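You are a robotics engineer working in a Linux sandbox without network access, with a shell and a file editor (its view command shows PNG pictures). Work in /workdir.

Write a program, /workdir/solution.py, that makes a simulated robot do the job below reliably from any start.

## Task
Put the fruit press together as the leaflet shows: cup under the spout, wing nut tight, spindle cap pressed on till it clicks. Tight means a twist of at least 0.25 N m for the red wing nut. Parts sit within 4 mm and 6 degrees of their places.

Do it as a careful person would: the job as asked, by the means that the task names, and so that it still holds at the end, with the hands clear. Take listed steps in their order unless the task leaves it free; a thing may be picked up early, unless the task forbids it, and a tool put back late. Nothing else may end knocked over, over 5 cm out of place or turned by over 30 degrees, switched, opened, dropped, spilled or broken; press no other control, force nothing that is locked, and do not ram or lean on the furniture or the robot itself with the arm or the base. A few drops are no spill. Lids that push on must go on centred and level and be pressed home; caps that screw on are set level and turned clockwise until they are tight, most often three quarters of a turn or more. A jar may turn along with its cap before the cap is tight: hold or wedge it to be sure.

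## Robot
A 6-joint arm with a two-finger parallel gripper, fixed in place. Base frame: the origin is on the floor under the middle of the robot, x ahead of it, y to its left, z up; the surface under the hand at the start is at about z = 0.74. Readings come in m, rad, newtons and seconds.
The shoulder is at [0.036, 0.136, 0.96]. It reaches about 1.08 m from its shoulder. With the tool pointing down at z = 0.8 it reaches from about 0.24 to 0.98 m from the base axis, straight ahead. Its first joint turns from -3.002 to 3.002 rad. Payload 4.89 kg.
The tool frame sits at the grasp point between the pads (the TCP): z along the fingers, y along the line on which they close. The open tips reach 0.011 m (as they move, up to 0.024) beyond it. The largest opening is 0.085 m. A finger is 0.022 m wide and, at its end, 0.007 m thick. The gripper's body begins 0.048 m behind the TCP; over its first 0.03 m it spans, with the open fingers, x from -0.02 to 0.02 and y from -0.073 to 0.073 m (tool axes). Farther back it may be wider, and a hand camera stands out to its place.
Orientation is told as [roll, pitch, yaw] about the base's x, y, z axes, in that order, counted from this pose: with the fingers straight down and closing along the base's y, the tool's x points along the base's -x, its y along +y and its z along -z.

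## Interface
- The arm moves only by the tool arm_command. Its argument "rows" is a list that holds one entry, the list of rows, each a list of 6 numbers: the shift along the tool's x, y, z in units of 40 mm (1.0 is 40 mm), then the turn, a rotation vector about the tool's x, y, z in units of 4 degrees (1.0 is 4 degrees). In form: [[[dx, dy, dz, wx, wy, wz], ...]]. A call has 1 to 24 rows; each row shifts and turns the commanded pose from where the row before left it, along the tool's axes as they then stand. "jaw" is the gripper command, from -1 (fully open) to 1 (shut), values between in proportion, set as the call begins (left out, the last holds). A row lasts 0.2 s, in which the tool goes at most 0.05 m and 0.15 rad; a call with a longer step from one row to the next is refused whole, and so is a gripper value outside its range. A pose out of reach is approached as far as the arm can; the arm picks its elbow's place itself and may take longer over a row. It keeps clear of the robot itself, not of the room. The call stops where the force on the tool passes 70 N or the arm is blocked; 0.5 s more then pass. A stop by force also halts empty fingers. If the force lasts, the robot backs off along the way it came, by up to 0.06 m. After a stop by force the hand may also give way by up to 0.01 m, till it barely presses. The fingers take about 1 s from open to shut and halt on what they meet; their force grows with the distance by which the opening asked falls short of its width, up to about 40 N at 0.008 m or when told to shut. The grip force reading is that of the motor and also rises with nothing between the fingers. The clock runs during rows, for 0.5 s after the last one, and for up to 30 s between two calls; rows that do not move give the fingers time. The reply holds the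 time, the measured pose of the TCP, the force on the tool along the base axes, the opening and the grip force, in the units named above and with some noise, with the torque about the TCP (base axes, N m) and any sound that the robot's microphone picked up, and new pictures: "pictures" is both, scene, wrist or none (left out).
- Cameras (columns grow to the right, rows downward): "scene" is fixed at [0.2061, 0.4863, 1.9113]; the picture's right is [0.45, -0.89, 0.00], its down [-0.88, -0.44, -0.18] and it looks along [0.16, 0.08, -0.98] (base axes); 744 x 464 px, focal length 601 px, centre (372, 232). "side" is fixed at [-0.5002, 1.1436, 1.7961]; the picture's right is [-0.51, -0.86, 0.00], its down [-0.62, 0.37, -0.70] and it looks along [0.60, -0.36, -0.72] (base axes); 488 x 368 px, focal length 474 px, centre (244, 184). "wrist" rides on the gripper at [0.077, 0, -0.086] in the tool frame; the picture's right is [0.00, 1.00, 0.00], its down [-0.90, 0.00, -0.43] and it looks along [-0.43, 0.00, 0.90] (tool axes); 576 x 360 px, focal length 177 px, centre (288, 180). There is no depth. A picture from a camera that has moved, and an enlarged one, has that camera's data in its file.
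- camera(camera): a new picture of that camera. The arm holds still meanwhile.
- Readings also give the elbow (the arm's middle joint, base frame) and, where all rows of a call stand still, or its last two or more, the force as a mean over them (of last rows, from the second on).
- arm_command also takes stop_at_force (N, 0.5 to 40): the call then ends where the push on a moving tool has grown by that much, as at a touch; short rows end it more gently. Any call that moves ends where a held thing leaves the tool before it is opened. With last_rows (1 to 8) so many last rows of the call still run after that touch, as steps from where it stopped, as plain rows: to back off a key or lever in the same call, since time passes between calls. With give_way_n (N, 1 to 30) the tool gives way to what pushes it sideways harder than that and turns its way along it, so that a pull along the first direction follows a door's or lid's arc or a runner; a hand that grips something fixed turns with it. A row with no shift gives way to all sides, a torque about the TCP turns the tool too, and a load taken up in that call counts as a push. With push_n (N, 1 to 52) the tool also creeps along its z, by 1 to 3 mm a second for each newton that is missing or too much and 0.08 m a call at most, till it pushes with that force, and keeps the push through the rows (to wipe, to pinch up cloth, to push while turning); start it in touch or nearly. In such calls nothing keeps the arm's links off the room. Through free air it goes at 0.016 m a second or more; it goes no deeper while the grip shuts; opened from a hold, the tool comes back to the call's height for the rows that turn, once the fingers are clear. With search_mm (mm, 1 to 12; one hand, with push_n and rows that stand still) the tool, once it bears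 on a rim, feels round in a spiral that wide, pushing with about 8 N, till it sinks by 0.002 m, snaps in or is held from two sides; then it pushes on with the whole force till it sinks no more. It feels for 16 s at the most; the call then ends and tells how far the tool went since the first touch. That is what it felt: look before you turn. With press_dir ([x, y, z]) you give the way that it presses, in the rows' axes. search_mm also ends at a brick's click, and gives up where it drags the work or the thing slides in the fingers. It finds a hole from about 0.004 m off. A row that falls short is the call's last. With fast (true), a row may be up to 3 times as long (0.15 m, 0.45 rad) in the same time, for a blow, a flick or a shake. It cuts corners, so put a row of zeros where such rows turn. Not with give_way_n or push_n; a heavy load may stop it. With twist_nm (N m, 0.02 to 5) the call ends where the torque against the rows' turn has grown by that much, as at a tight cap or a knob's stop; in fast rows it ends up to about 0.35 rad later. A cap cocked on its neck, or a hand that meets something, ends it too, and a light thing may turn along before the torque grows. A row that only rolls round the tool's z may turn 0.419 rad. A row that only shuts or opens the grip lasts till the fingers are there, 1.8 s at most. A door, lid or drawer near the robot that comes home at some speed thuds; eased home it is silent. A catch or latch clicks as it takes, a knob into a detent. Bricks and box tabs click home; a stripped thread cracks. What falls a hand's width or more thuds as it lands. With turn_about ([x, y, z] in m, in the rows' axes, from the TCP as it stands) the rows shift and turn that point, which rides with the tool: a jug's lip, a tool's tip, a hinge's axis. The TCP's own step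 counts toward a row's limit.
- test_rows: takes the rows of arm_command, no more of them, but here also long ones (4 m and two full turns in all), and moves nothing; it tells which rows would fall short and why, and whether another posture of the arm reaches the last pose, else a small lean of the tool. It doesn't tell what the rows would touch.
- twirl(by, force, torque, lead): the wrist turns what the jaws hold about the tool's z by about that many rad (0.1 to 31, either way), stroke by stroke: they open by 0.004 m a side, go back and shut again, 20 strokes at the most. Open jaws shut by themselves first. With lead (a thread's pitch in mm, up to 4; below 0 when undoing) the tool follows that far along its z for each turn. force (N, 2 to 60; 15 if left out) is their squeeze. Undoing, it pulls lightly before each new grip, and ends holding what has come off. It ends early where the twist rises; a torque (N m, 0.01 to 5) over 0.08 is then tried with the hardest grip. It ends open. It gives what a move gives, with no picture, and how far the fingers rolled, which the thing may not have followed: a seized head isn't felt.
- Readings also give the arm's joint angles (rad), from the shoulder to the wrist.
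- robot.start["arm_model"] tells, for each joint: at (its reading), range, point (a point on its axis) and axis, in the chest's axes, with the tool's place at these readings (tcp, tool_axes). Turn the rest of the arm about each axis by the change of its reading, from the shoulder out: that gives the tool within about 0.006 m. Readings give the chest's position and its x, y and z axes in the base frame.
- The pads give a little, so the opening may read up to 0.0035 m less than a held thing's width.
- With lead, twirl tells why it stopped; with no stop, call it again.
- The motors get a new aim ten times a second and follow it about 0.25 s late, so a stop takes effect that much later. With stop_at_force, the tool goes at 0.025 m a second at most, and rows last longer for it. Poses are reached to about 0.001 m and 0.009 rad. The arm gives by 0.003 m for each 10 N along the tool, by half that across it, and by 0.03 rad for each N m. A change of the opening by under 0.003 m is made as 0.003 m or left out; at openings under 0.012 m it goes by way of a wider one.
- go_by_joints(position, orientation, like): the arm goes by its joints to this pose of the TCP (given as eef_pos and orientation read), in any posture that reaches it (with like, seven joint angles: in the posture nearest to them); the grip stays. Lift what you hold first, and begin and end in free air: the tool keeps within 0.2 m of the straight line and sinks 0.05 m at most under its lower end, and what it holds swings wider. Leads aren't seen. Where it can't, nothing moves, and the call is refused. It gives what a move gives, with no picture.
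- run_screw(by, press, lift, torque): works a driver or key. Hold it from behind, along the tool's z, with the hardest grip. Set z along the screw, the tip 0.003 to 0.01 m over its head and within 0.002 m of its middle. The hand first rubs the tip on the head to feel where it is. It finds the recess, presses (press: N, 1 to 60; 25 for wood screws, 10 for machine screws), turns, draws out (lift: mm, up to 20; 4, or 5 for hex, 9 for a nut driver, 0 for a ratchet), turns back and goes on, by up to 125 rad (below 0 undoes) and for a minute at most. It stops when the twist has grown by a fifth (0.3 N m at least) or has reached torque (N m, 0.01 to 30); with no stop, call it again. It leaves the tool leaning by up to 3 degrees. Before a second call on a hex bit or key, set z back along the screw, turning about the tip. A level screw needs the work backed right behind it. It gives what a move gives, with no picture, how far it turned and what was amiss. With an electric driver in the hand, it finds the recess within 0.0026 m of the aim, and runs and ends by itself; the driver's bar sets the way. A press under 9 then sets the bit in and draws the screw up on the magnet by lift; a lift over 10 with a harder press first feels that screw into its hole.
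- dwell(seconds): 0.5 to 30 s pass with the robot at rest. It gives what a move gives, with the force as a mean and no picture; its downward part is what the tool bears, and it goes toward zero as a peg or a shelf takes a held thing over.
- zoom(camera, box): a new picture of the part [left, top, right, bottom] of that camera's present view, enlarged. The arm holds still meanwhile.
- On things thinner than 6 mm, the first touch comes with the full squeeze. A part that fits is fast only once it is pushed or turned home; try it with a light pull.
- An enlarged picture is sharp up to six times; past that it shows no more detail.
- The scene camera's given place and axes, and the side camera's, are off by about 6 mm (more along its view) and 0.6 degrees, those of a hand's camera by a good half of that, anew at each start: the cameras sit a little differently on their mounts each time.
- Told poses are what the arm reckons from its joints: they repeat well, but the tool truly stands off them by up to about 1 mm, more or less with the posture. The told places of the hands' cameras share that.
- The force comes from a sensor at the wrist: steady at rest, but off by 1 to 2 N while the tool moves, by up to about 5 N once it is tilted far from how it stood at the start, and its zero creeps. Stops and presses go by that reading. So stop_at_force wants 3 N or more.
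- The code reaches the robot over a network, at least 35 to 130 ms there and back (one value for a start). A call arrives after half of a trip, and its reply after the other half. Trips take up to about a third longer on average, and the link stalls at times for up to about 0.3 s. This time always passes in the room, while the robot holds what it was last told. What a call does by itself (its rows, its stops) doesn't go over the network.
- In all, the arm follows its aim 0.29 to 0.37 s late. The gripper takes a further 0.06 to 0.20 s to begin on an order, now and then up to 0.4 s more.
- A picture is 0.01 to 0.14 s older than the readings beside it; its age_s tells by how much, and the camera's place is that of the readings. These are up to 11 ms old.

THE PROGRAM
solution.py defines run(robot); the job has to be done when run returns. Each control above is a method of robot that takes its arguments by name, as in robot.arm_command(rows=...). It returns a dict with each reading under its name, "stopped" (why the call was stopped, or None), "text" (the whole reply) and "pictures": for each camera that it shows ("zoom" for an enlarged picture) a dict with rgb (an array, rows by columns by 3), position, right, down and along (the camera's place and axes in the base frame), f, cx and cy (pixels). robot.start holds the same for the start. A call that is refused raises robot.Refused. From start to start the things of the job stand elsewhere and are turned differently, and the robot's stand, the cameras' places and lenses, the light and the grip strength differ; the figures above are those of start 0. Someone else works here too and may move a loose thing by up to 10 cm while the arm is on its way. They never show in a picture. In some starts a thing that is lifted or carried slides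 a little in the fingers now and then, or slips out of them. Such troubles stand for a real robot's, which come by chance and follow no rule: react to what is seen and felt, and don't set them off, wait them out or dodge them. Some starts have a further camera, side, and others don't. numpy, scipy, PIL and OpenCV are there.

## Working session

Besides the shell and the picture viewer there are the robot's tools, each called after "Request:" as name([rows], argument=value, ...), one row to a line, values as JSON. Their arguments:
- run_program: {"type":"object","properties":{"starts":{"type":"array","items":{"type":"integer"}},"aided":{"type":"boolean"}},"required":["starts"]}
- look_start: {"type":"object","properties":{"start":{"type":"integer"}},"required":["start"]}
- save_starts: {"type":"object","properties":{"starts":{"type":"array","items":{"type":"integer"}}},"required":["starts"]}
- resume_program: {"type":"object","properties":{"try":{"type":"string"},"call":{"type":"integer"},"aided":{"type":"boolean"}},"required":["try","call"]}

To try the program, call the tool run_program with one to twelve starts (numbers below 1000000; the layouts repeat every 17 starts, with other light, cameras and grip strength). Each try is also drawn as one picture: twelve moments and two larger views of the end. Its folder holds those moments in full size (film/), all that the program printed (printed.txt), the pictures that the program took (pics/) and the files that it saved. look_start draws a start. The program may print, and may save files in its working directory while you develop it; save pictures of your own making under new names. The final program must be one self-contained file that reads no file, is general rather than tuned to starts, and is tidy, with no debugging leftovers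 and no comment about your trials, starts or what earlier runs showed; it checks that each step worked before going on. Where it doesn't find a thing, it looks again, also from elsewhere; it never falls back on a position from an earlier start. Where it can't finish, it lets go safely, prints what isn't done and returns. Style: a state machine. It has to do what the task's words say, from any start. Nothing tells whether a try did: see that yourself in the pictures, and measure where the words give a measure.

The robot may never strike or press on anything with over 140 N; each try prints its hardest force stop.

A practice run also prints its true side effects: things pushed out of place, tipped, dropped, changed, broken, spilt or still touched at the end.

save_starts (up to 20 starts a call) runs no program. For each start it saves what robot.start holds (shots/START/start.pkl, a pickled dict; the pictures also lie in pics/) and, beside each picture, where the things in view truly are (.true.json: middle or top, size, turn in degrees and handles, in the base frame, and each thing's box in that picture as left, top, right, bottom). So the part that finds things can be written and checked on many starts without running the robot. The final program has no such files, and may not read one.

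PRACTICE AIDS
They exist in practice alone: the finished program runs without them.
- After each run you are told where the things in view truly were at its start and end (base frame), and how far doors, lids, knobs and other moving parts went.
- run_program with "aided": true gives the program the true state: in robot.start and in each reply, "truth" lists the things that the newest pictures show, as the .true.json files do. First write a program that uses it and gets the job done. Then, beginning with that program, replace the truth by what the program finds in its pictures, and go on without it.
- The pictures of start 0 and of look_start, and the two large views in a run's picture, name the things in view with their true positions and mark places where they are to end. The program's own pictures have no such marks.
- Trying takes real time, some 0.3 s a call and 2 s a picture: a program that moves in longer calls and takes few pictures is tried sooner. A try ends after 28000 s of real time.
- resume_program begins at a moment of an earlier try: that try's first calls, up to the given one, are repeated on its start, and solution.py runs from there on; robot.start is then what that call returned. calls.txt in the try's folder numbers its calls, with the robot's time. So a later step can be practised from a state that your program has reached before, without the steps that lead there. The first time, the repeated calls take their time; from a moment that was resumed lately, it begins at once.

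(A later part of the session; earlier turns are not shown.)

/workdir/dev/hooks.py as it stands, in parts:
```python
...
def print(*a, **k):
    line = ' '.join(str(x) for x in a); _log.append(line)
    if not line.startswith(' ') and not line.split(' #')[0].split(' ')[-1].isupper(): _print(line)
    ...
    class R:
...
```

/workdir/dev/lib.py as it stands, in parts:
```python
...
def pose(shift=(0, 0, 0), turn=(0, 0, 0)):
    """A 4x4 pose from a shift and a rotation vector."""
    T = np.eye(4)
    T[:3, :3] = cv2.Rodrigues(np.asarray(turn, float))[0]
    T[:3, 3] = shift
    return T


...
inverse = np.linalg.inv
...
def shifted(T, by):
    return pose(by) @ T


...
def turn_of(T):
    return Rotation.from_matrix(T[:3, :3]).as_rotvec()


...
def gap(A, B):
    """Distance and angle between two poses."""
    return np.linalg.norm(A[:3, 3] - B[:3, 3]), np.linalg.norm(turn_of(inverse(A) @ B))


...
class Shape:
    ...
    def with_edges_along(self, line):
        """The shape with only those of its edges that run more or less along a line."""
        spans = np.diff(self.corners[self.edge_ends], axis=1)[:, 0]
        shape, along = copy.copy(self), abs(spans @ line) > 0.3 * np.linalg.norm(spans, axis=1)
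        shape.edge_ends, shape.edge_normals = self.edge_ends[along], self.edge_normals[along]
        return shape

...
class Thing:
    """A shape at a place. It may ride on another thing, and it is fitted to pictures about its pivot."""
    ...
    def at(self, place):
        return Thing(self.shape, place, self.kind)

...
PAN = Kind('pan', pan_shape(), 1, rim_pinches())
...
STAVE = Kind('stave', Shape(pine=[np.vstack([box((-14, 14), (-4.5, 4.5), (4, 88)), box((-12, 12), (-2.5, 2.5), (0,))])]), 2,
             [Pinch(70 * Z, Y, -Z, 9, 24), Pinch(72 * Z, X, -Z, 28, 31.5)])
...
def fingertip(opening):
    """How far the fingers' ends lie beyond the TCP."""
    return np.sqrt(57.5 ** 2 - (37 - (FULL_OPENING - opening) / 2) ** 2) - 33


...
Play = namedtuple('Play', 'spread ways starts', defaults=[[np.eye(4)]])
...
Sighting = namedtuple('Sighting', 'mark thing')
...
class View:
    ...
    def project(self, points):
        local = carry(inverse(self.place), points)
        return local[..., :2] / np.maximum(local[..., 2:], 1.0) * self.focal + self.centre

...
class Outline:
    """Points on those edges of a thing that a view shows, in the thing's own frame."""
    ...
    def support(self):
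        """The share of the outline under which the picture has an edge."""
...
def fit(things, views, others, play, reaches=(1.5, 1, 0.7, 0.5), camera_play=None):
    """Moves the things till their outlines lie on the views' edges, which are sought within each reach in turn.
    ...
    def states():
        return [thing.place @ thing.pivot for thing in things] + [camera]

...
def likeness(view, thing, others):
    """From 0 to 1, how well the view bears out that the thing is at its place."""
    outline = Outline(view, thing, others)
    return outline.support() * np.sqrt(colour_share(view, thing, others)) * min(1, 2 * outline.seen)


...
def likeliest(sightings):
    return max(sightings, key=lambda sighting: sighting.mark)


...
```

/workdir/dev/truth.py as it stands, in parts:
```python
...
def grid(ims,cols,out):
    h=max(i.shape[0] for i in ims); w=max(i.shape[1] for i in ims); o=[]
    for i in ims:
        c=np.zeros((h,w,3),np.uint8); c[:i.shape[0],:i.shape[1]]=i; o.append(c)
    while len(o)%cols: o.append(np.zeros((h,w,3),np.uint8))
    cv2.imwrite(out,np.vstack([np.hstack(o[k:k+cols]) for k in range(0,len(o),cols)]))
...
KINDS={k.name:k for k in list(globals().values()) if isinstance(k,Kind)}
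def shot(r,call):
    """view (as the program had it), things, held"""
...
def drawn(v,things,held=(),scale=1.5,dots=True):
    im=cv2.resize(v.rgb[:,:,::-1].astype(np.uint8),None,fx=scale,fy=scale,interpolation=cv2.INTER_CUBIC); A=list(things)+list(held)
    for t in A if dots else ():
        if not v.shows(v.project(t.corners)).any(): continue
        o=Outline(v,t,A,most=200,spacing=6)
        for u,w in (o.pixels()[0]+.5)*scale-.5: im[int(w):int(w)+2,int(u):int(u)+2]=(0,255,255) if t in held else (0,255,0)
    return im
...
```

```bash
cd /workdir && ls; ls dev; cat dev/hooks.py; cat dev/truth.py; cat dev/ed.py; cat dev/resume.py; cat dev/ov.py; cat dev/lg.sh; cat dev/build.sh
```

```text
__pycache__
dev
mont.py
pics
runs
shots
solution.py
src
start0
_e.py
_resume.py
_t.py
b1.py
b2.py
build.sh
c1.py
col.py
d1.py
d2.py
d3.py
dA.pkl
dB.pkl
dB2.pkl
e1.py
e2.py
e3.py
ed.py
explib.py
f1.py
f2.py
fitlib.py
g1.py
h1.py
h2.py
h3.py
hooks.py
lf.py
lf2.py
lg.sh
lib.py
models.py
ms.py
ov.py
p1.py
p2.py
pn.py
resume.py
sc.py
st.py
survey0.py
t2.py
tri.py
truth.py
x_nut.py
x_short.py
# ---- dev hooks
import pickle, time, os, sys, traceback, base64
np.set_printoptions(precision=2, suppress=True, linewidth=200)
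DEV = dict(calls=0, n=0, job=None, views=[])
KNOWN = ('time_s', 'eef_pos', 'orientation', 'force', 'mean force', 'wrist_torque', 'grip_width', 'finger_force', 'joint angles', 'elbow', "joints allow a turn about the tool's z of", 'chest position', 'chest axes', 'truth', '')
_log = []
_print = print
def print(*a, **k):
    line = ' '.join(str(x) for x in a); _log.append(line)
    if not line.startswith(' ') and not line.split(' #')[0].split(' ')[-1].isupper(): _print(line)
def fmt(T): return '[%.1f %.1f %.1f | %.1f %.1f %.1f]' % (*T[:3, 3], *np.degrees(turn_of(T)))
def _wrap_robot(robot):
    class R:
        start = robot.start; Refused = robot.Refused
        def __getattr__(s, n):
            f = getattr(robot, n)
            def g(**k):
                r = f(**k); DEV['calls'] += 1
                if 'truth' in r and r['truth']: DEV['truth'] = r['truth']
                if n in ('zoom', 'camera'): DEV['piccall'] = DEV['calls']
                else:
                    extra = {a: b for a, b in k.items() if a != 'rows'}
                    snd = [l for l in r['text'].split('\n') if l.split(':')[0] not in KNOWN]
                    snd = [l.replace('the force on the tool changed by as much as was asked', 'touch').replace("; the commanded pose now lies on the row's line, as far along as the tool got", '') for l in snd]
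                    if r['stopped'] or snd or (extra and 'fast' not in extra) or DEV.get('verbose'):
                        print('   #%d t%.1f' % (DEV['calls'], r['time_s']), *('%s=%.2f' % x for x in extra.items() if x[0] != 'fast'), 'z%.1f' % (r['eef_pos'][2] * 1e3 - 740), 'F', r['force'], 'M', r['wrist_torque'], 'w%.1f/%.0fN' % (r['grip_width'] * 1e3, r['finger_force']), *snd, 'STOP' if r['stopped'] else '')
                return r
            return g
    return R()
_look = Cameras.look
def look(self, name, points=None):
    v = _look(self, name, points); v.call = DEV['calls']; v.n = DEV['n']; DEV['n'] += 1; v.tool, v.opening = self.arm.tool, self.arm.opening; DEV['views'].append(v); return v
Cameras.look = look
def _overlay(v, things, name):
    DEV['shots'][v.call] = dict(name=name, n=v.n, place=v.place, grey=v.grey, tool=v.tool, opening=v.opening, things=[(t.kind.name, t.place) for t in things], held=[(t.kind.name, t.place) for t in v.screens if t.kind])
_likeness = likeness
def likeness(view, thing, others):
    m = _likeness(view, thing, others); DEV.setdefault('marks', []).append((thing.kind.name if thing.kind else '?', m)); return m
def dump(job, state):
    T = job.world.things + ([job.part] if job.part is not None and job.part not in job.world.things else [])
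    ix = lambda t: None if t is None else T.index(t)
    return dict(state=state, things=[(t.kind.name, t.place, ix(t.carrier), t in job.world.things) for t in T], fitted={k: ix(v) for k, v in job.fitted.items()},
                part=ix(job.part), step=job.step and job.step.name, hold=job.hold and (job.hold.tool, tuple(job.hold.pinch), job.hold.pitch), goal=job.goal,
                load=job.load and job.load.place, pinched=job.arm.pinched_to, stepdef=job.step and (job.step.name, job.step.kind.name, job.step.place, job.step.hover), corr=job.cameras.corrections, greys=job.cameras.greys, tool=job.arm.tool, bearing=job.bearing,
                whole={k: {a: (b if a != 'rgb' else b.shape) for a, b in p.items()} for k, p in job.cameras.whole.items()},
                extra={k: v for k, v in vars(job).items() if k in ('calibrated', 'tries', 'turned', 'strokes')}, footprints=job.world.footprints)
def restore(job, d):
    K = {k.name: k for k in globals().values() if isinstance(k, Kind)}
    T = [Thing(K[n].shape, p, K[n]) for n, p, c, _ in d['things']]
    for t, (_, _, c, _) in zip(T, d['things']): t.carrier = None if c is None else T[c]
    job.world.things = [t for t, x in zip(T, d['things']) if x[3]]; job.fitted = {k: T[v] for k, v in d['fitted'].items()}
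    job.part = None if d['part'] is None else T[d['part']]; job.step = next((s for s in STEPS if s.name == d['step']), d.get('stepdef') and Step(d['stepdef'][0], K[d['stepdef'][1]], None, d['stepdef'][2], d['stepdef'][3], short=15)); job.arm.pinched_to = d.get('pinched')
    job.hold = d['hold'] and Hold(d['hold'][0], Pinch(*d['hold'][1]), d['hold'][2]); job.goal = d['goal']
    job.load = None if d['load'] is None else job.part.at(d['load'])
    job.cameras.corrections, job.cameras.greys, job.arm.tool, job.bearing = d['corr'], d['greys'], d['tool'], d['bearing']
    job.cameras.whole = {k: {**p, 'rgb': np.zeros(p['rgb'], np.uint8)} for k, p in d['whole'].items()}
    vars(job).update(d['extra']); job.world.footprints = d['footprints']
def truth_things(things):
    out = []
    for t in things:
        c = np.array(t['centre']) * 1e3; y = np.radians(t['yaw']); n = t['name']; z = t['foot_top_z'][0] * 1e3
        if n == 'press stand': y -= np.pi / 2; out.append((STAND, flat(*(c - 42 * heading(y))[:2], z, y), t))
        elif 'cup' in n: out.append((CUP, flat(*c[:2], z, y), t))
        elif 'pan' in n: y -= np.pi / 2; out.append((PAN, flat(*(c - 18.5 * heading(y))[:2], z, y), t))
        elif 'cage' in n: out.append((CAGE, flat(*c[:2], z, y + np.pi / 10), t))
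        elif n == 'stave': out.append((STAVE, flat(*c[:2], z, y), t))
        elif 'board' in n: y += np.pi / 2; out.append((BOARD, flat(*(c - 28 * heading(y))[:2], z, y), t))
        elif 'block' in n: out.append((BLOCK, flat(*c[:2], z, y + np.pi / 2), t))
    return out
def _versus(job):
    s = ''; T = truth_things(DEV['truth']); L = job.world.all_of(STAND)[:1] + (job.world.all_of(CAGE)[:1] if 'cage' in job.fitted else [])
    if job.part is not None: L.append(job.part.at(job.arm.tool @ job.load.place) if job.load else job.part)
    for t in L:
        c = [(np.linalg.norm(P[:3, 3] - t.place[:3, 3]), P, d) for k, P, d in T if k is t.kind]
        if c and min(c, key=lambda x: x[0])[0] < 30:
            _, P, d = min(c, key=lambda x: x[0])
            s += ' T%s(%.1f %.1f %.1f %.0f t%s)' % (t.kind.name, *(t.place - P)[:3, 3], np.degrees(wrap(yaw_of(t.place) - yaw_of(P), 2 * np.pi / (t.kind.turns or 1000))), d['tilt'])
    return s
def _traced(job, name):
    f = getattr(Job, name)
    def g():
        DEV['states'][DEV['calls']] = DEV['states'].get(DEV['calls']) or dump(job, name)
        DEV['views'].clear(); DEV['marks'] = []; t0 = time.process_time(); c0 = DEV['calls']
        before = {t: t.place for t in job.world.things}; load = job.load and job.load.place
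        try: return f(job)
        finally:
            best = {}
            for k, m in DEV['marks']: best.setdefault(k, []).append(round(m, 2))
            s = '%s %s #%d-%d cpu%.1f' % (job.step.name if job.step else '', name.upper(), c0, DEV['calls'], time.process_time() - t0)
            s += ''.join(' %s:%s' % (k, ','.join('%.2f' % x for x in sorted(v)[::-1][:4])) for k, v in best.items())
            for t in job.world.things:
                if t in before and (t.carrier is None or t is job.part or t.kind is CAGE) and name != 'calibrate':
                    if gap(before[t], t.place)[0] > .02 and not (t.carrier and np.allclose(inverse(before[t.carrier]) @ before[t], inverse(t.carrier.place) @ t.place, atol=1e-3)):
                        s += ' d%s%s' % (t.kind.name, fmt(inverse(before[t]) @ t.place))
            if name == 'choose' and job.hold: s += ' pitch %.0f tip %s roll %.1f/%.1f' % (np.degrees(job.hold.pitch), job.hold.pinch.tip, posture(job.part.place @ job.hold.tool).roll, posture(job.arm.tool).roll)
            if job.load and load is not None and not np.allclose(load, job.load.place): s += ' slide' + fmt(job.load.place @ inverse(load))
            if name == 'calibrate': s += ' cam' + fmt(job.cameras.corrections['wrist']) + ' stand' + fmt(job.world.all_of(STAND)[0].place)
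            if name == 'survey': s += '\n' + '; '.join('%s %.0f %.0f %.0f' % (t.kind.name, *t.place[:2, 3], np.degrees(yaw_of(t.place))) for t in job.world.things if t.kind is not STAVE)
            if DEV.get('truth') and DEV['views']: s += _versus(job)
            print(s, flush=True)
            for v in DEV['views']: _overlay(v, job.world.things, '%s %s' % (job.step.name if job.step else '', name))
            if DEV.get('stop') and DEV['stop'](job, name): raise SystemExit
    return g
def run(robot):
    DEV['states'] = {}; DEV['shots'] = {}
    r = _wrap_robot(robot)
    if DEV.get('resume'):
        d = pickle.loads(base64.b64decode(DEV['resume'])); DEV['calls'] = d['calls']
        r.start = {**robot.start, 'pictures': {k: {**p, 'rgb': np.zeros(p['rgb'], np.uint8)} for k, p in d['whole'].items()}}
        if 'eef_pos' not in r.start: r.start = {**r.dwell(seconds=0.5), 'pictures': r.start['pictures']}
    job = Job(r)
    for name in STATES: setattr(job, name, _traced(job, name))
    try:
        if DEV.get('resume'):
            restore(job, d); job.survey = getattr(job, DEV.get('state') or d['state'])
        job.run()
    except SystemExit: pass
    except Exception: print('!' + traceback.format_exc()[-700:])
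    finally: open('log.txt', 'w').write('\n'.join(_log) + '\n'); _print('fitted', len(job.fitted)); pickle.dump(DEV['states'], open('states.pkl', 'wb')); pickle.dump(DEV['shots'], open('views.pkl', 'wb'))
STATES = [n for n in 'abandon survey calibrate choose approach aim grasp carry align insert release check finish search screw regrip tighten press retrieve recover'.split() if hasattr(Job, n)]
import json,pickle,numpy as np,sys
sys.path.insert(0,'/workdir/dev')
from lib import *
np.set_printoptions(precision=2,suppress=True,linewidth=170)
def truth_things(things):
    out=[]
    for t in things:
        c=np.array(t['centre'])*1e3; y=np.radians(t['yaw']); n=t['name']; z=t['foot_top_z'][0]*1e3
        if n=='press stand': y-=np.pi/2; out.append((STAND,flat(*(c-42*heading(y))[:2],z,y)))
        elif 'cup' in n: out.append((CUP,flat(*c[:2],z,y)))
        elif 'pan' in n: y-=np.pi/2; out.append((PAN,flat(*(c-18.5*heading(y))[:2],z,y)))
        elif 'cage' in n: out.append((CAGE,flat(*c[:2],z,y+np.pi/10)))
        elif n=='stave': out.append((STAVE,flat(*c[:2],z,y)))
        elif 'board' in n: y+=np.pi/2; out.append((BOARD,flat(*(c-28*heading(y))[:2],z,y)))
        elif 'block' in n: out.append((BLOCK,flat(*c[:2],z,y+np.pi/2)))
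    st=[T for k,T in out if k is STAVE]
    if len(st)==10: out.append((RACK,flat(*np.mean([T[:2,3] for T in st],0),740,yaw_of(st[0]))))
    return out
def layout(n):
    return truth_things(json.load(open(f'/workdir/shots/{n%17}/pics/000_scene.true.json'))['things'])
def grid(ims,cols,out):
    h=max(i.shape[0] for i in ims); w=max(i.shape[1] for i in ims); o=[]
    for i in ims:
        c=np.zeros((h,w,3),np.uint8); c[:i.shape[0],:i.shape[1]]=i; o.append(c)
    while len(o)%cols: o.append(np.zeros((h,w,3),np.uint8))
    cv2.imwrite(out,np.vstack([np.hstack(o[k:k+cols]) for k in range(0,len(o),cols)]))
def overlay(view,things,scale=1,step=None,colour=(0,255,0)):
    im=cv2.resize(view.rgb[:,:,::-1].astype(np.uint8),None,fx=scale,fy=scale,interpolation=cv2.INTER_CUBIC)
    for t in things:
        o=Outline(view,t,things)
        for u,v in (o.pixels()[0]+.5)*scale: im[int(v),int(u)]=colour
    return im
import glob,os
def rundir(r):
    return sorted(glob.glob(f'/workdir/runs/{r}*'),key=len)[0] if not os.path.isdir(str(r)) else r
def pic(r,call,name='*'):
    f=glob.glob(f'{rundir(r)}/pics/{call:03d}_{name}.png')[0]
    d=json.load(open(f[:-4]+'.json')); d['rgb']=cv2.imread(f)[:,:,::-1].copy(); return d
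def state(r,call):
    S=pickle.load(open(rundir(r)+'/states.pkl','rb')); k=max(c for c in S if c<=call); return S[k]
def world(d):
    K={k.name:k for k in globals().values() if isinstance(k,Kind)}
    T=[Thing(K[n].shape,p,K[n]) for n,p,c,_ in d['things']]
    for t,(_,_,c,_) in zip(T,d['things']): t.carrier=None if c is None else T[c]
    return T
KINDS={k.name:k for k in list(globals().values()) if isinstance(k,Kind)}
def shot(r,call):
    """view (as the program had it), things, held"""
    d=pickle.load(open(rundir(r)+'/views.pkl','rb'))[call]
    fs=[f for f in sorted(glob.glob(rundir(r)+'/pics/*.png'),key=lambda f:int(os.path.basename(f).split('_')[0])) if not os.path.basename(f).startswith('000')]
    n=max(x['n'] for x in pickle.load(open(rundir(r)+'/views.pkl','rb')).values())+1
    f=fs[len(fs)-n+d['n']]
    p=json.load(open(f[:-4]+'.json')); p['rgb']=cv2.imread(f)[:,:,::-1].copy()
    v=View(p,inverse(camera_pose(p))@d['place'],d['grey'],[hand_at(d['tool'],d['opening'])]); v.d=d; v.pic=p
    mk=lambda L:[Thing(KINDS[n].shape,T,KINDS[n]) for n,T in L]
    return v,mk(d['things']),mk(d['held'])
def drawn(v,things,held=(),scale=1.5,dots=True):
    im=cv2.resize(v.rgb[:,:,::-1].astype(np.uint8),None,fx=scale,fy=scale,interpolation=cv2.INTER_CUBIC); A=list(things)+list(held)
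    for t in A if dots else ():
        if not v.shows(v.project(t.corners)).any(): continue
        o=Outline(v,t,A,most=200,spacing=6)
        for u,w in (o.pixels()[0]+.5)*scale-.5: im[int(w):int(w)+2,int(u):int(u)+2]=(0,255,255) if t in held else (0,255,0)
    return im
def job_at(r,call=10**6):
    """a Job with the state of that moment, without a robot"""
    import types
    d=state(r,call); j=Job.__new__(Job); j.world=World(); T=world(d)
    j.world.things=[t for t,x in zip(T,d['things']) if x[3]]; j.fitted={k:T[v] for k,v in d['fitted'].items()}
    j.part=None if d['part'] is None else T[d['part']]; j.step=next((s for s in STEPS if s.name==d['step']),None)
    j.hold=d['hold'] and Hold(d['hold'][0],Pinch(*d['hold'][1]),d['hold'][2]); j.goal=d['goal']; j.load=None if d['load'] is None else j.part.at(d['load'])
    j.bearing=d['bearing']; j.world.footprints=d['footprints']; j.tries=Counter(); j.d=d
    return j
def sub(f,a,b,n=1):
    f='/workdir/'+f; s=open(f).read(); assert s.count(a)>=1,(f,a); open(f,'w').write(s.replace(a,b) if n==0 else s.replace(a,b,n))
def method(f,name,new,indent='    '):
    """replace a def (to the next def/class/comment at the same or lower indent)"""
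    import re
    f='/workdir/'+f; s=open(f).read(); a=s.index('\n'+indent+'def '+name+'(')+1
    m=re.search(r'\n\n+(?=%s(def |@|# )|class |def |# |[A-Z_]+ = )'%indent if indent else r'\n\n+(?=\S)',s[a:]); b=a+m.start() if m else len(s.rstrip('\n'))
    open(f,'w').write(s[:a]+new.strip('\n')+s[b:] if new.strip() else s[:a].rstrip('\n')+s[b:])
G,M,R,V,P,A,W,J=['src/%s.py'%n for n in '10_geometry 20_models 30_robot_model 40_vision 50_planning 60_arm 65_world 70_job'.split()]
# usage: resume.py run call [state] [extra python]  -> builds solution.py that resumes there
import sys,glob,pickle,base64,subprocess
r=sorted(glob.glob(f'/workdir/runs/{sys.argv[1]}*'),key=len)[0]; S=pickle.load(open(r+'/states.pkl','rb')); c=int(sys.argv[2])
d=dict(S[c],calls=c)
s="DEV['resume'] = %r\n"%base64.b64encode(pickle.dumps(d))
if len(sys.argv)>3 and sys.argv[3]: s+="DEV['state'] = %r\n"%sys.argv[3]
if len(sys.argv)>4: s+=sys.argv[4]+'\n'
open('/workdir/dev/_resume.py','w').write(s)
subprocess.run(['/workdir/dev/build.sh','dev/hooks.py','dev/_resume.py']+sys.argv[5:]); print(r,c,d['state'],d['step'])
# usage: ov.py run first last|call,call,.. [cols] [scale] [nodots]
from truth import *
r=sys.argv[1]; C=sorted(pickle.load(open(rundir(r)+'/views.pkl','rb')))
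if '-' in sys.argv[2]: a,b=map(int,sys.argv[2].split('-')); C=[c for c in C if a<=c<=b]
else: C=[int(c) for c in sys.argv[2].split(',')]
cols=int(sys.argv[3]) if len(sys.argv)>3 else 3; sc=float(sys.argv[4]) if len(sys.argv)>4 else 1.0
ims=[]
for c in C:
    v,T,H=shot(r,c); im=drawn(v,T,H,1.5*max(1,sc),len(sys.argv)<=5); k=sc*576/im.shape[1]; im=cv2.resize(im,None,fx=k,fy=k,interpolation=cv2.INTER_AREA)
    cv2.putText(im,'%d %s'%(c,v.d['name']),(4,14),0,.5,(0,255,255),1); ims.append(im)
grid(ims,cols,'/workdir/pics/m1.png')
#!/bin/bash
# lg.sh run 'start regex' [n] [width] [filter-out regex]
awk "/$2/{f=1} f" /workdir/runs/$1/log.txt | grep -vE "${5:-^zzz}" | sed -E 's/ cpu[0-9.]+//; s/ d[a-z ]+\[-?[01]\.[0-9] -?[01]\.[0-9] [^]]*\]//g; s/stop_at_force/saf/; s/ M \[[^]]*\]//; s/ Tstand\([^)]*\)//; s/stopped in row/row/; s/ t[0-9]+\.[0-9] / /; s/(:[0-9.]+,[0-9.]+),[0-9.,]+/\1/g' | cut -c1-${4:-210} | head -${3:-30}
#!/bin/bash
# usage: dev/build.sh [extra dev files...]  -> solution.py (and dev/lib.py without the extras)
cd /workdir
python3 - "$@" <<'P'
import sys,glob
parts=[open(f).read().strip('\n') for f in sorted(glob.glob('src/*.py'))]
lib='\n\n\n'.join(parts)+'\n'
open('dev/lib.py','w').write(lib)
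open('solution.py','w').write(lib+''.join('\n\n'+open(f).read() for f in sys.argv[1:]))
P
python3 -m py_compile solution.py
```

```bash
cd /workdir && ls runs | tr '\n' ' '; cd dev && python3 -c "
import pickle
V=pickle.load(open('/workdir/runs/016_start15/views.pkl','rb'))
print([(k,v['name']) for k,v in V.items() if 285<k<330])"; python3 ov.py 016_start15 302,304,306 3 1.0
```

```text
[(289, 'stave 7 check'), (292, 'stave 9 approach'), (294, 'stave 9 aim'), (300, 'stave 9 carry'), (302, 'stave 9 align'), (304, 'stave 9 align'), (306, 'stave 9 align'), (326, 'stave 9 align'), (328, 'stave 9 align')]
```

View /workdir/pics/m1.png

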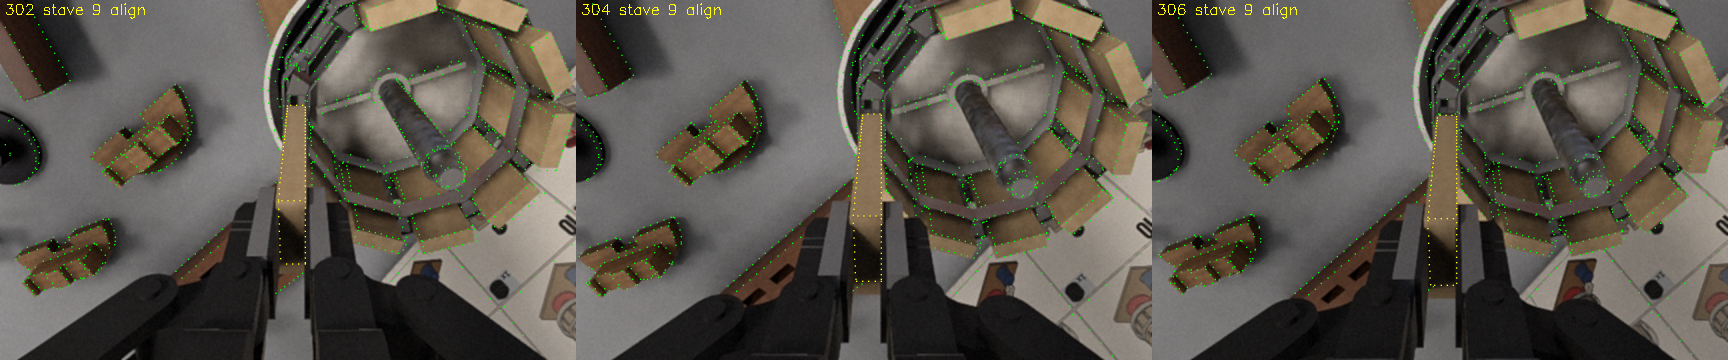

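```bash
cd /workdir/dev && ./lg.sh 016_start15 'stave 7 CARRY' 32 250; cat > _t.py <<'E'
from truth import *
ims=[]
import pickle
V=pickle.load(open('/workdir/runs/016_start15/views.pkl','rb'))
C=[k for k,v in V.items() if v['name']=='stave 7 align'][:1]+[302,306]
for c in C:
    v,T,H=shot('016_start15',c)
    for dots in (False,True):
        im=drawn(v,[],H,3.5,dots); p=(v.project(H[0].middle)*3.5).astype(int)
        im=im[max(p[1]-330,0):p[1]+520,p[0]-130:p[0]+130]
        ims.append(np.clip((im/255.)**0.6*255,0,255).astype(np.uint8))
grid(ims,6,'/workdir/pics/m1.png')
E
python3 _t.py
```

```text
stave 7 CARRY #278-282 stand:0.36 Tcage(0.9 0.9 0.1 -2 t0) Tstave(-0.7 1.6 0.7 0 t1)
stave 7 ALIGN #282-284 stave:0.76 cage:0.36 slide[0.2 0.0 -0.2 | 0.0 0.1 -0.0] Tcage(1.0 1.4 0.1 -1 t0) Tstave(0.6 1.6 1.8 -0 t1)
   #285 saf=3.50 z212.0 F [-0.2, 0.3, 0.2] w8.8/32N 
   #286 saf=3.50 z178.5 F [-0.2, 0.5, 0.2] w8.8/33N row 22: touch STOP
   short 0.5
stave 7 INSERT #284-286
   #287 jaw=0.43 z178.5 F [-0.2, 0.4, 0.0] w24.0/0N 
stave 7 RELEASE #286-288
   check [1.9 0.1 -0.0 | -0.1 -0.1 0.3]
stave 7 CHECK #288-289 stave:0.69 Tcage(1.0 1.4 0.1 -0 t0) Tstave(-0.0 2.4 -0.2 -0 t0)
stave 9 CHOOSE #289-289 pitch -0 tip [ 0.  0. 70.] roll 1.5/-0.9
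   #290 jaw=0.43 z221.7 F [-0.2, 0.3, 0.0] w24.0/0N 
stave 9 APPROACH #289-292 rack:0.79 board:0.50,0.29 Tcage(1.0 1.4 0.1 -0 t0) Tstave(0.5 2.5 0.0 -0 t0)
stave 9 AIM #292-294 stave:0.84 Tcage(1.0 1.4 0.1 -0 t0) Tstave(0.7 1.9 0.0 -0 t0)
   #296 saf=4.00 z102.0 F [-0.1, 0.7, 0.5] w24.0/0N 
   #297 jaw=0.97 z102.1 F [-0.1, 0.7, 0.4] w8.8/33N 
stave 9 GRASP #294-298
stave 9 CARRY #298-301 stand:0.43 Tcage(0.0 1.8 0.1 0 t0) Tstave(0.5 1.9 3.1 0 t1)
stave 9 ALIGN #301-303 stave:0.55,0.54 cage:0.42 slide[-8.0 0.0 14.4 | 0.0 2.8 -0.0] Tcage(0.1 1.9 0.1 1 t0) Tstave(6.7 2.0 -10.7 -0 t2)
stave 9 ALIGN #303-305 stave:0.58,0.58 cage:0.41 slide[-2.4 -0.0 3.4 | -0.0 0.6 0.0] Tcage(0.3 2.2 0.1 1 t0) Tstave(7.9 1.2 -14.6 1 t3)
stave 9 ALIGN #305-307 stave:0.52,0.51 cage:0.41 slide[0.1 0.0 0.1 | 0.0 -0.1 -0.0] Tcage(0.3 2.2 0.1 1 t0) Tstave(8.8 2.2 -14.6 1 t3)
   #308 saf=3.50 z247.3 F [0.0, 0.1, 0.6] w8.8/33N row 16: touch STOP
   short 52.1
   #310 saf=3.50 z224.1 F [0.4, -0.3, -0.4] w8.8/32N row 17: touch STOP
   short 28.9
   #312 saf=3.50 z223.6 F [0.4, -0.6, -0.2] w8.8/32N row 5: touch STOP
   short 28.4
   #314 saf=3.50 z223.4 F [1.9, -2.0, 0.1] w9.1/33N row 4: touch STOP
   short 28.2
   #316 saf=3.50 z222.2 F [1.4, 0.0, -1.2] w9.1/33N row 4: touch STOP
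   short 27.0
   #318 saf=3.50 z210.0 F [0.4, 0.0, -0.9] w8.8/32N row 10: touch STOP
```

View /workdir/pics/m1.png

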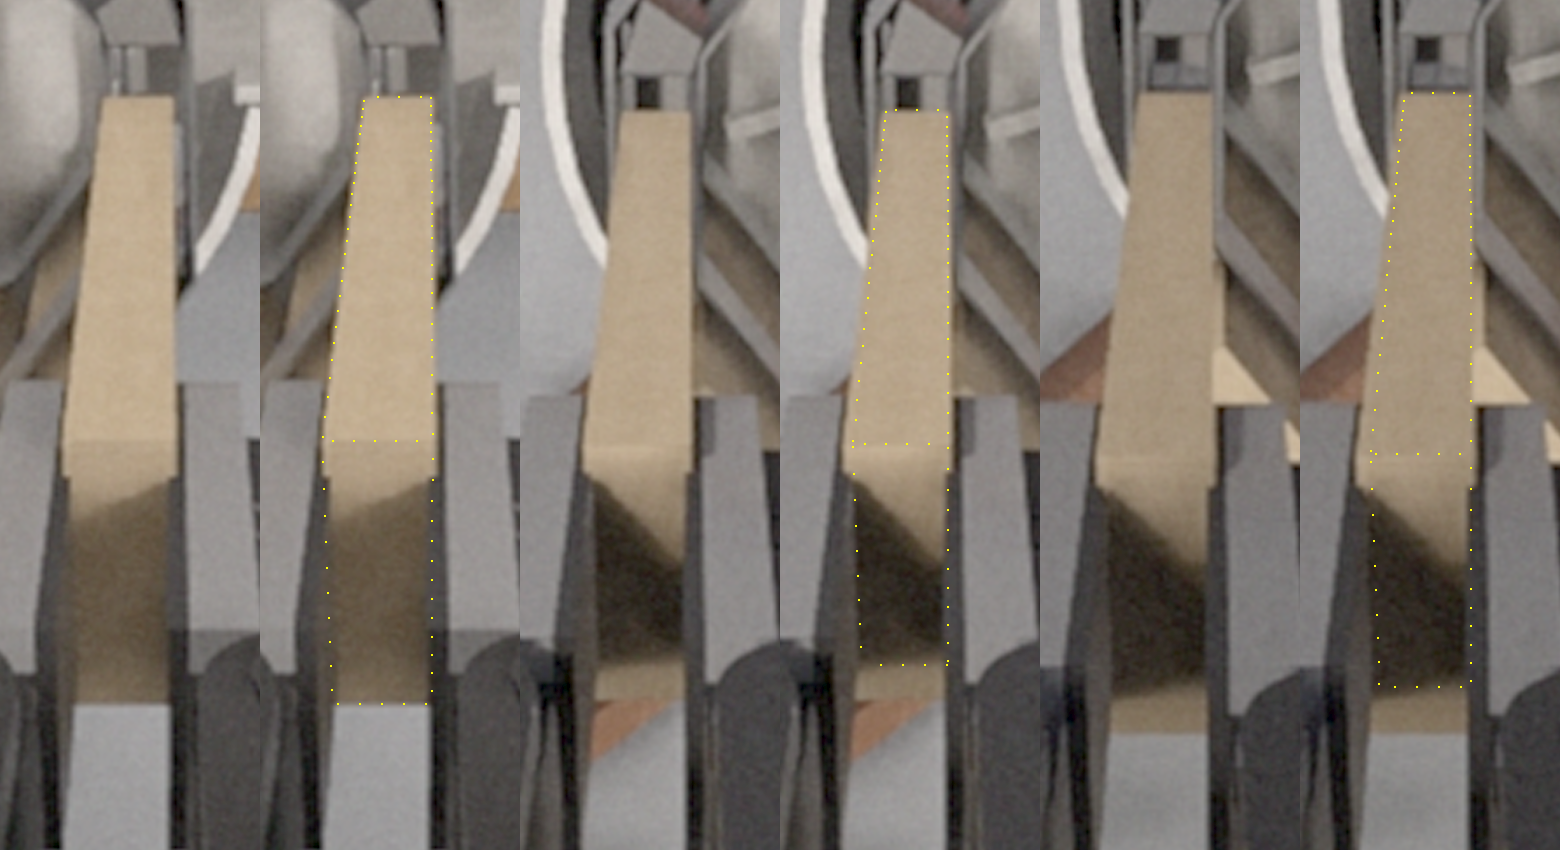

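```bash
cd /workdir && ls runs/016_start15 runs/016_start15/pics | head -30; du -sh runs; cat dev/pn.py dev/h3.py; grep -h "CARRY" runs/01[2-6]*/log.txt | sed -E 's/.*(T(stave|pan|cup|board|block)\([^)]*\)).*/\1/; t; s/.*(Tcage\([^)]*\)).*/\1/' | awk -F'[( ]' '{if ($4>1.6||$4<-1.6) print}' | sort | tr '\n' ' '
```

```text
runs/016_start15:
calls.txt
film
film.png
log.txt
pics
printed.txt
solution.py
states.pkl
views.pkl

runs/016_start15/pics:
000_scene.json
000_scene.png
000_side.json
000_side.png
000_wrist.json
000_wrist.png
002_scene.json
002_scene.png
003_zoom.json
003_zoom.png
005_zoom.json
005_zoom.png
006_zoom.json
006_zoom.png
011_zoom.json
011_zoom.png
014_zoom.json
014_zoom.png
701M	runs
from truth import *
import re
ims=[]
for s in sys.argv[1:]:
    r='016_start'+s; V=pickle.load(open(rundir(r)+'/views.pkl','rb'))
    c=[c for c in V if V[c]['name']=='pan align'][0]
    v,T,H=shot(r,c); v.screens=v.screens[:1]; p=H[0]; tool=v.d['tool']
    pads=tool@pose((fingertip(v.d['opening'])-8)*Z)
    best=[]
    for a in np.radians([-4,-2,0,2,4]):
      for b in np.radians([-6,-3,0,3,6]):
        for e in np.radians([-3,0,3]):
            h=p.at(pads@pose(turn=(a,e,b))@inverse(pads)@p.place)
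            fit([h],[v],(),Play(np.array([5,5,5,.1,.1,.1]),[]),(4,3,2,1.5,1,.7,.5))
            best.append((likeness(v,h,()),h))
    best.sort(key=lambda x:-x[0]); m,h=best[0]; D=inverse(p.place)@h.place
    print(s,c,'%.2f -> %.2f'%(likeness(v,p,()),m),D[:3,3],np.degrees(turn_of(D)),'tilt %.1f'%np.degrees(tilt_of(h.place)))
    im=drawn(v,[],[h],1.3); ims.append(im)
grid(ims,2,'/workdir/pics/m1.png')
from h1 import *
rng=np.random.default_rng(0)
for kind in (STAVE,CUP,PAN,CAGE,BOARD):
  E=[];M=[];E0=[]
  for r,c,v,T,h in cases(['011_start1','011_start4','011_start11'],kind):
    tool=v.d['tool']; m,a=in_hand(v,h,tool,v.d['opening']); P=tool@pose((fingertip(v.d['opening'])-8)*Z)
    d=lambda t,u:np.r_[(carry(inverse(tool),t.place[:3,3])-carry(inverse(tool),u.place[:3,3])),np.degrees(turn_of(inverse(tool)@t.place@inverse(u.place)@tool))]
    E0.append(d(a,h)); M.append(m)
    for k in range(4):
        b=h.at(P@pose((rng.uniform(-5,5),0,rng.uniform(-9,2)),(0,rng.uniform(-.12,.12),0))@inverse(P)@h.place)
        m,f=in_hand(v,b,tool,v.d['opening']); E.append(np.r_[d(f,a),m])
  E=np.array(E); ok=(abs(E[:,:2]).max(1)<1.2)&(abs(E[:,2])<2.5)
  print(kind.name,'marks',np.round(np.percentile(M,[0,50,100]),2),'own change mean',np.mean(E0,0),'sd',np.std(E0,0),'max',abs(np.array(E0)).max(0),'\n  recovered',ok.sum(),len(ok)); print(E[~ok][:8])
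Tboard(-0.1 0.5 2.6 -0 t1) Tboard(0.5 0.9 2.8 0 t1) Tboard(0.7 0.6 3.9 0 t1) Tcage(-0.2 -0.5 2.0 -0 t1) Tcage(-0.8 2.5 3.1 1 t2) Tcage(1.2 0.5 2.2 0 t1) Tcage(3.0 1.5 1.7 0 t1) Tpan(-0.8 -0.5 9.3 -4 t3) Tpan(-0.8 -1.1 3.0 -1 t1) Tpan(-1.5 -0.8 1.7 1 t1) Tpan(0.1 -0.4 1.8 2 t2) Tpan(0.9 0.7 2.0 -1 t1) Tpan(1.1 0.4 3.9 1 t1) Tpan(1.4 0.0 2.0 -1 t1) Tpan(2.3 1.6 1.7 -2 t1) Tstave(-0.1 2.0 6.5 0 t1) Tstave(-2.2 -4.4 4.5 -1 t1) Tstave(-4.5 0.3 2.0 -0 t2) Tstave(0.3 -0.2 1.8 -1 t1) Tstave(0.4 0.2 1.8 -0 t1) Tstave(0.5 1.9 3.1 0 t1) block 2 CARRY #89-92 cpu0.3 stand:0.52 dstand[-1.3 -0.2 0.0 | 0.0 0.0 0.1] Tstand(1.5 0.4 -0.2 -1 t0) board 1 CARRY #108-113 cpu3.9 stand:0.57,0.56,0.55,0.51 dstand[1.0 -2.0 -0.0 | 0.0 -0.0 0.1] Tstand(2.5 -1.6 -0.4 1 t0) board 2 CARRY #65-67 cpu0.3 stand:0.54 dstand[1.4 0.7 -0.0 | -0.0 -0.0 -0.6] Tstand(0.8 -1.0 -0.3 -1 t0) board 2 CARRY #68-70 cpu0.3 stand:0.51 dstand[0.2 0.3 -0.0 | -0.0 -0.0 -0.3] Tstand(0.8 -0.7 -0.2 -1 t0) cage CARRY #138-139 cpu0.1 cap CARRY #259-261 cpu0.2 stand:0.40 dstand[-0.0 -0.6 0.0 | 0.0 0.0 0.5] cap CARRY #265-267 cpu0.3 stand:0.46 dstand[-1.2 0.2 0.0 | 0.0 0.0 0.2] Tstand(0.9 0.8 -0.4 -0 t0) cap CARRY #295-297 cpu0.2 stand:0.39 dstand[0.8 2.9 -0.0 | -0.0 -0.0 -1.1] Tstand(2.2 -0.7 -0.4 -1 t0) cap CARRY #304-306 cpu0.2 stand:0.43 dstand[1.3 1.6 -0.0 | -0.0 -0.0 -0.4] cap CARRY #327-329 cpu0.2 stand:0.44 dstand[0.8 2.7 -0.0 | -0.0 -0.0 -1.0] Tstand(1.8 -0.3 -0.4 -1 t0) cap CARRY #345-347 cpu0.2 stand:0.51 dstand[0.4 0.1 -0.0 | 0.0 0.0 0.2] cap CARRY #371-373 cpu0.3 stand:0.39 dstand[0.2 2.1 -0.0 | -0.0 -0.0 -0.5] Tstand(1.6 0.6 -0.4 -0 t0) cap CARRY #386-388 cpu0.2 stand:0.44 dstand[1.3 -0.2 -0.0 | 0.0 0.0 0.5] cap CARRY #403-405 cpu0.2 stand:0.40 dstand[0.0 0.4 -0.0 | -0.0 -0.0 -0.1] Tstand(2.1 0.4 -0.4 -0 t0) cap CARRY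 #423-425 cpu0.2 stand:0.46 dstand[0.2 -0.4 -0.0 | 0.0 0.0 0.2] cap CARRY #433-435 cpu0.2 stand:0.36 dstand[0.2 -0.8 -0.0 | -0.0 -0.0 -0.4] Tstand(1.7 0.6 -0.4 -1 t0) cap CARRY #464-466 cpu0.3 stand:0.46 dstand[2.4 0.1 -0.0 | 0.0 0.0 0.2] cap CARRY #509-511 cpu0.3 stand:0.42 dstand[0.4 1.2 -0.0 | -0.0 -0.0 -0.5] cap CARRY #546-548 cpu0.3 stand:0.47 dstand[2.0 2.8 -0.0 | -0.0 -0.0 -1.1] cap CARRY #583-583 cpu0.0 cup CARRY #24-25 cpu0.1 detour CARRY #24-27 cpu0.1 cap:0.68 dcap[0.5 0.3 -0.0 | -0.0 -0.0 0.0] Tstand(0.1 1.1 0.0 1 t0) detour CARRY #24-27 cpu0.4 cup:0.93 cap:0.00,0.00 dcup[0.4 -0.0 -0.0 | -0.0 0.0 0.0] Tstand(1.0 0.0 -0.0 0 t0) pan CARRY #44-45 cpu0.1 plate CARRY #128-130 cpu0.3 stand:0.51 dstand[0.2 0.2 -0.0 | -0.0 -0.0 -0.3] Tstand(1.0 0.4 -0.2 -0 t0) wing nut CARRY #146-149 cpu0.4 stand:0.36 dstand[0.4 -0.7 -0.0 | -0.0 -0.0 -0.2] Tstand(0.2 0.6 -0.2 -0 t0) 
```

```bash
cd /workdir/dev && cat > h4.py <<'E'
from truth import *
import re,time
def cases(kind,runs='01[1-9]*',first_only=True):
    for r in sorted(glob.glob('/workdir/runs/'+runs)):
        if not os.path.exists(r+'/log.txt') or not os.path.exists(r+'/views.pkl'): continue
        S=pickle.load(open(r+'/states.pkl','rb')); V=pickle.load(open(r+'/views.pkl','rb')); last=''
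        for l in open(r+'/log.txt'):
            m=re.search(r'^(.*) ALIGN #(\d+)-(\d+)',l)
            if re.search(r' GRASP #',l): last=''
            if not m or not m[1].startswith(kind.name): continue
            if first_only and last: continue
            last=m[1]; a,b=int(m[2]),int(m[3])
            if a+1 not in V or b not in S or S[b]['load'] is None: continue
            T={k:np.array([float(x) for x in v.replace('t','').split()]) for k,v in re.findall(r' T(\w+)\(([^)]*)\)',l)}
            try: v,things,H=shot(r,a+1)
            except Exception: continue
            v.screens=v.screens[:1]; tool=v.d['tool']
            prior=Thing(kind.shape,tool@S[a]['load'],kind); after=tool@S[b]['load']
            base=T.get('cage' if kind is STAVE else 'stand'); own=T.get(kind.name)
            true=None if base is None or own is None else after[:3,3]-(own[:3]-base[:3]*(1,1,0))
            yield os.path.basename(r),a+1,v,prior,after,true,own
def report(kind,f,perturb=0,runs='01[1-9]*',show=99):
    rng=np.random.default_rng(0); E=[];E0=[];names=[];t0=time.time()
    for r,c,v,prior,after,true,own in cases(kind,runs):
        tool=v.d['tool']; m,h=f(v,prior,tool,v.d['opening']); R=tool[:3,:3].T
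        ref=true if true is not None else prior.place[:3,3]
        D=inverse(tool)@h.place@inverse(prior.place)@tool
        E.append(np.r_[R@(h.place[:3,3]-ref),np.degrees(turn_of(D)),m,true is not None,R@(after[:3,3]-ref)]); names.append('%s:%d'%(r[1:].replace('_start','/'),c))
        P=tool@pose((fingertip(v.d['opening'])-8)*Z)
        for k in range(perturb):
            b=h.at(shifted(P@pose((rng.uniform(-1,1),0,0),(0,rng.uniform(-.08,.08),0))@inverse(P)@h.place,rng.uniform(0,10)*Z))
            m2,g=f(v,b,tool,v.d['opening']); E0.append(np.r_[R@(g.place-h.place)[:3,3],np.degrees(gap(g.place,h.place)[1])])
    E=np.array(E); k=E[:,7]>0
    print(kind.name,len(E),'cases, truth',k.sum(),'time %.1f'%((time.time()-t0)/len(E)/(1+perturb)),'marks',np.percentile(E[:,6],[0,10,50,100]))
    if k.any(): print('  new mean',E[k,:3].mean(0),'sd',E[k,:3].std(0),' old mean',E[k,8:].mean(0),'sd',E[k,8:].std(0))
    if (~k).any(): print('  vs prior mean',E[~k,:3].mean(0),'sd',E[~k,:3].std(0))
    print('  turn mean',E[:,3:6].mean(0),'sd',E[:,3:6].std(0))
    for n,e in zip(names,E):
        if (abs(e[:2]).max()>show or abs(e[2])>2*show): print('   ',n,e)
    if perturb:
        E0=np.array(E0); ok=(abs(E0[:,:2]).max(1)<1.2)&(abs(E0[:,2])<2.5); print('  recovered',ok.sum(),len(ok)); print(E0[~ok][:6])
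E
cat > _t.py <<'E'
from h4 import *
def new(view, part, tool, opening):
    def sighting(down, turn):
        held = part.at(shifted(pads @ pose(turn=turn) @ inverse(pads) @ part.place, -down * Z))
        held.pivot = inverse(part.place) @ pads
        fit([held], [view], (), play, (2.5, 2, 1.5, 1, 0.7, 0.5))
        slide = held.place @ held.pivot
        mark = (likeness(view, held, ()) + Outline(view, Thing(crosswise, held.place)).support()) / 2
        return Sighting(mark - np.linalg.norm((slide - pads)[:3, 3] * (0.02, 0.02, 0.004)) - 0.3 * gap(pads, slide)[1], part.at(held.place))
    pads, across = tool @ pose((fingertip(opening) - 8) * Z), part.place[:3, :3].T @ tool[:3, 1]
    crosswise, sway = part.shape.with_edges_along(across), np.ptp(part.shape.corners @ across) / 4000
    play = Play(np.array([1, 0.4, 2, sway, 0.04, sway]), [])
    spins = (-0.1,-0.05,0,0.05,0.1) if part.kind is PAN else (0,)
    return likeliest([sighting(down, (0, turn, spin)) for down in (0, 3, 6, 9) for turn in (-0.08, -0.04, 0, 0.04, 0.08) for spin in spins])
k=KINDS[sys.argv[1]]
report(k,new,int(sys.argv[2]),show=1.5)
E
export OMP_NUM_THREADS=1 OPENBLAS_NUM_THREADS=1; python3 _t.py stave 1 > /tmp/a.txt & python3 _t.py pan 0; python3 _t.py cup 1; wait; cat /tmp/a.txt
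```

```text
pan 18 cases, truth 18 time 5.6 marks [0.36 0.44 0.54 0.71]
  new mean [ 0.23  0.11 -1.31] sd [0.91 0.87 0.79]  old mean [ 0.32  0.16 -1.46] sd [0.76 0.87 0.88]
  turn mean [-0.11  0.12 -0.3 ] sd [0.48 0.81 1.42]
    16/0:48 [-2.14  0.02 -0.59  1.37  0.46  2.49  0.36  1.    0.34  1.31 -2.63]
    16/3:62 [-0.32 -2.15 -1.24 -0.08 -2.85 -3.12  0.4   1.   -0.5  -1.9  -0.47]
    16/9:47 [ 1.55  0.36 -1.99 -0.22  0.39  0.6   0.71  1.    1.74  0.33 -1.98]
cup 13 cases, truth 13 time 1.2 marks [0.72 0.74 0.8  0.83]
  new mean [-0.28 -0.13 -0.11] sd [1.21 0.58 1.06]  old mean [-0.59 -0.12  0.1 ] sd [1.15 0.57 1.06]
  turn mean [-0.06 -0.07 -0.03] sd [0.16 0.22 0.11]
    11/1:28 [-1.8   0.74  0.92 -0.    0.07 -0.08  0.77  1.   -1.95  0.75  1.01]
    11/11:29 [-1.85 -0.37 -0.94 -0.29  0.24  0.06  0.73  1.   -1.75 -0.33 -0.99]
    16/15:28 [ 1.99 -0.12  0.3  -0.12 -0.29  0.03  0.76  1.    1.71 -0.1   0.5 ]
    16/3:43 [ 1.59 -0.73 -0.49 -0.29  0.18  0.02  0.8   1.    0.95 -0.68 -0.1 ]
    16/8:61 [-1.7  -0.26 -1.81 -0.24  0.12 -0.08  0.8   1.   -2.37 -0.22 -1.38]
  recovered 13 13
[]
stave 61 cases, truth 61 time 0.4 marks [0.52 0.61 0.77 0.84]
  new mean [ 0.39 -0.1  -0.46] sd [1.43 0.86 1.14]  old mean [-0.44 -0.06  0.14] sd [1.51 0.91 2.01]
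  turn mean [-0.01  0.17 -0.01] sd [0.09 0.8  0.02]
    11/1:140 [ 1.52  0.19 -0.61  0.04  0.52  0.02  0.55  1.    0.5  -0.01 -0.3 ]
    11/4:145 [ 1.64 -0.09 -0.73  0.03 -0.15 -0.02  0.83  1.   -0.05  0.31 -0.1 ]
    11/4:206 [ 1.75 -1.32 -0.08 -0.06  0.12 -0.02  0.84  1.    0.19 -0.81  0.39]
    16/14:124 [ 1.71 -1.74 -0.48  0.03 -0.26 -0.03  0.77  1.    1.58 -1.55 -0.09]
    16/14:145 [-1.92  1.43 -1.11  0.01  0.29 -0.04  0.83  1.   -2.47  1.6  -0.29]
    16/14:164 [ 1.6  -1.29 -0.85  0.02  0.52 -0.01  0.8   1.    0.87 -1.04 -0.11]
    16/14:299 [ 5.92 -0.61  0.55  0.05  5.2  -0.01  0.64  1.   -2.31 -0.28  4.78]
    16/15:134 [ 1.57  0.23 -1.01  0.1   0.39 -0.01  0.64  1.    1.96  0.27 -1.91]
    16/15:161 [-1.89  0.18 -1.14  0.04  0.53 -0.    0.52  1.   -2.    0.01 -1.09]
    16/15:302 [-2.44  0.39 -2.22 -0.05  0.42 -0.    0.56  1.   -6.59  0.04 10.71]
    16/16:242 [-2.59 -0.97  2.2  -0.01 -0.56 -0.01  0.77  1.    0.03 -1.17  0.79]
    16/16:281 [-1.31 -1.54  1.13  0.08 -0.39  0.    0.75  1.   -1.43 -1.57  1.31]
    16/16:300 [-2.78  2.55  1.8   0.07 -0.23 -0.    0.77  1.   -3.11  2.5   2.48]
    16/16:319 [-2.08 -0.64  1.23 -0.08 -0.42 -0.    0.78  1.   -2.27 -0.93  1.53]
    16/16:338 [ 3.09  1.65 -0.08  0.07  1.3  -0.01  0.75  1.   -0.31  1.63  1.8 ]
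    16/16:451 [ 3.57 -1.1  -0.49 -0.07  0.1  -0.01  0.56  1.   -2.66 -1.47  3.01]
    16/6:141 [ 0.22 -1.67 -2.49 -0.54 -2.28 -0.14  0.77  1.    4.87 -2.4  -3.45]
  recovered 56 61
[[-5.58 -0.01 -3.27  4.76]
 [ 2.77 -0.05 -1.16  1.28]
 [ 5.69  0.11 -0.55  4.15]
 [-2.92 -0.06  0.77  1.58]
 [ 1.75 -0.18 -1.21  0.51]]
```

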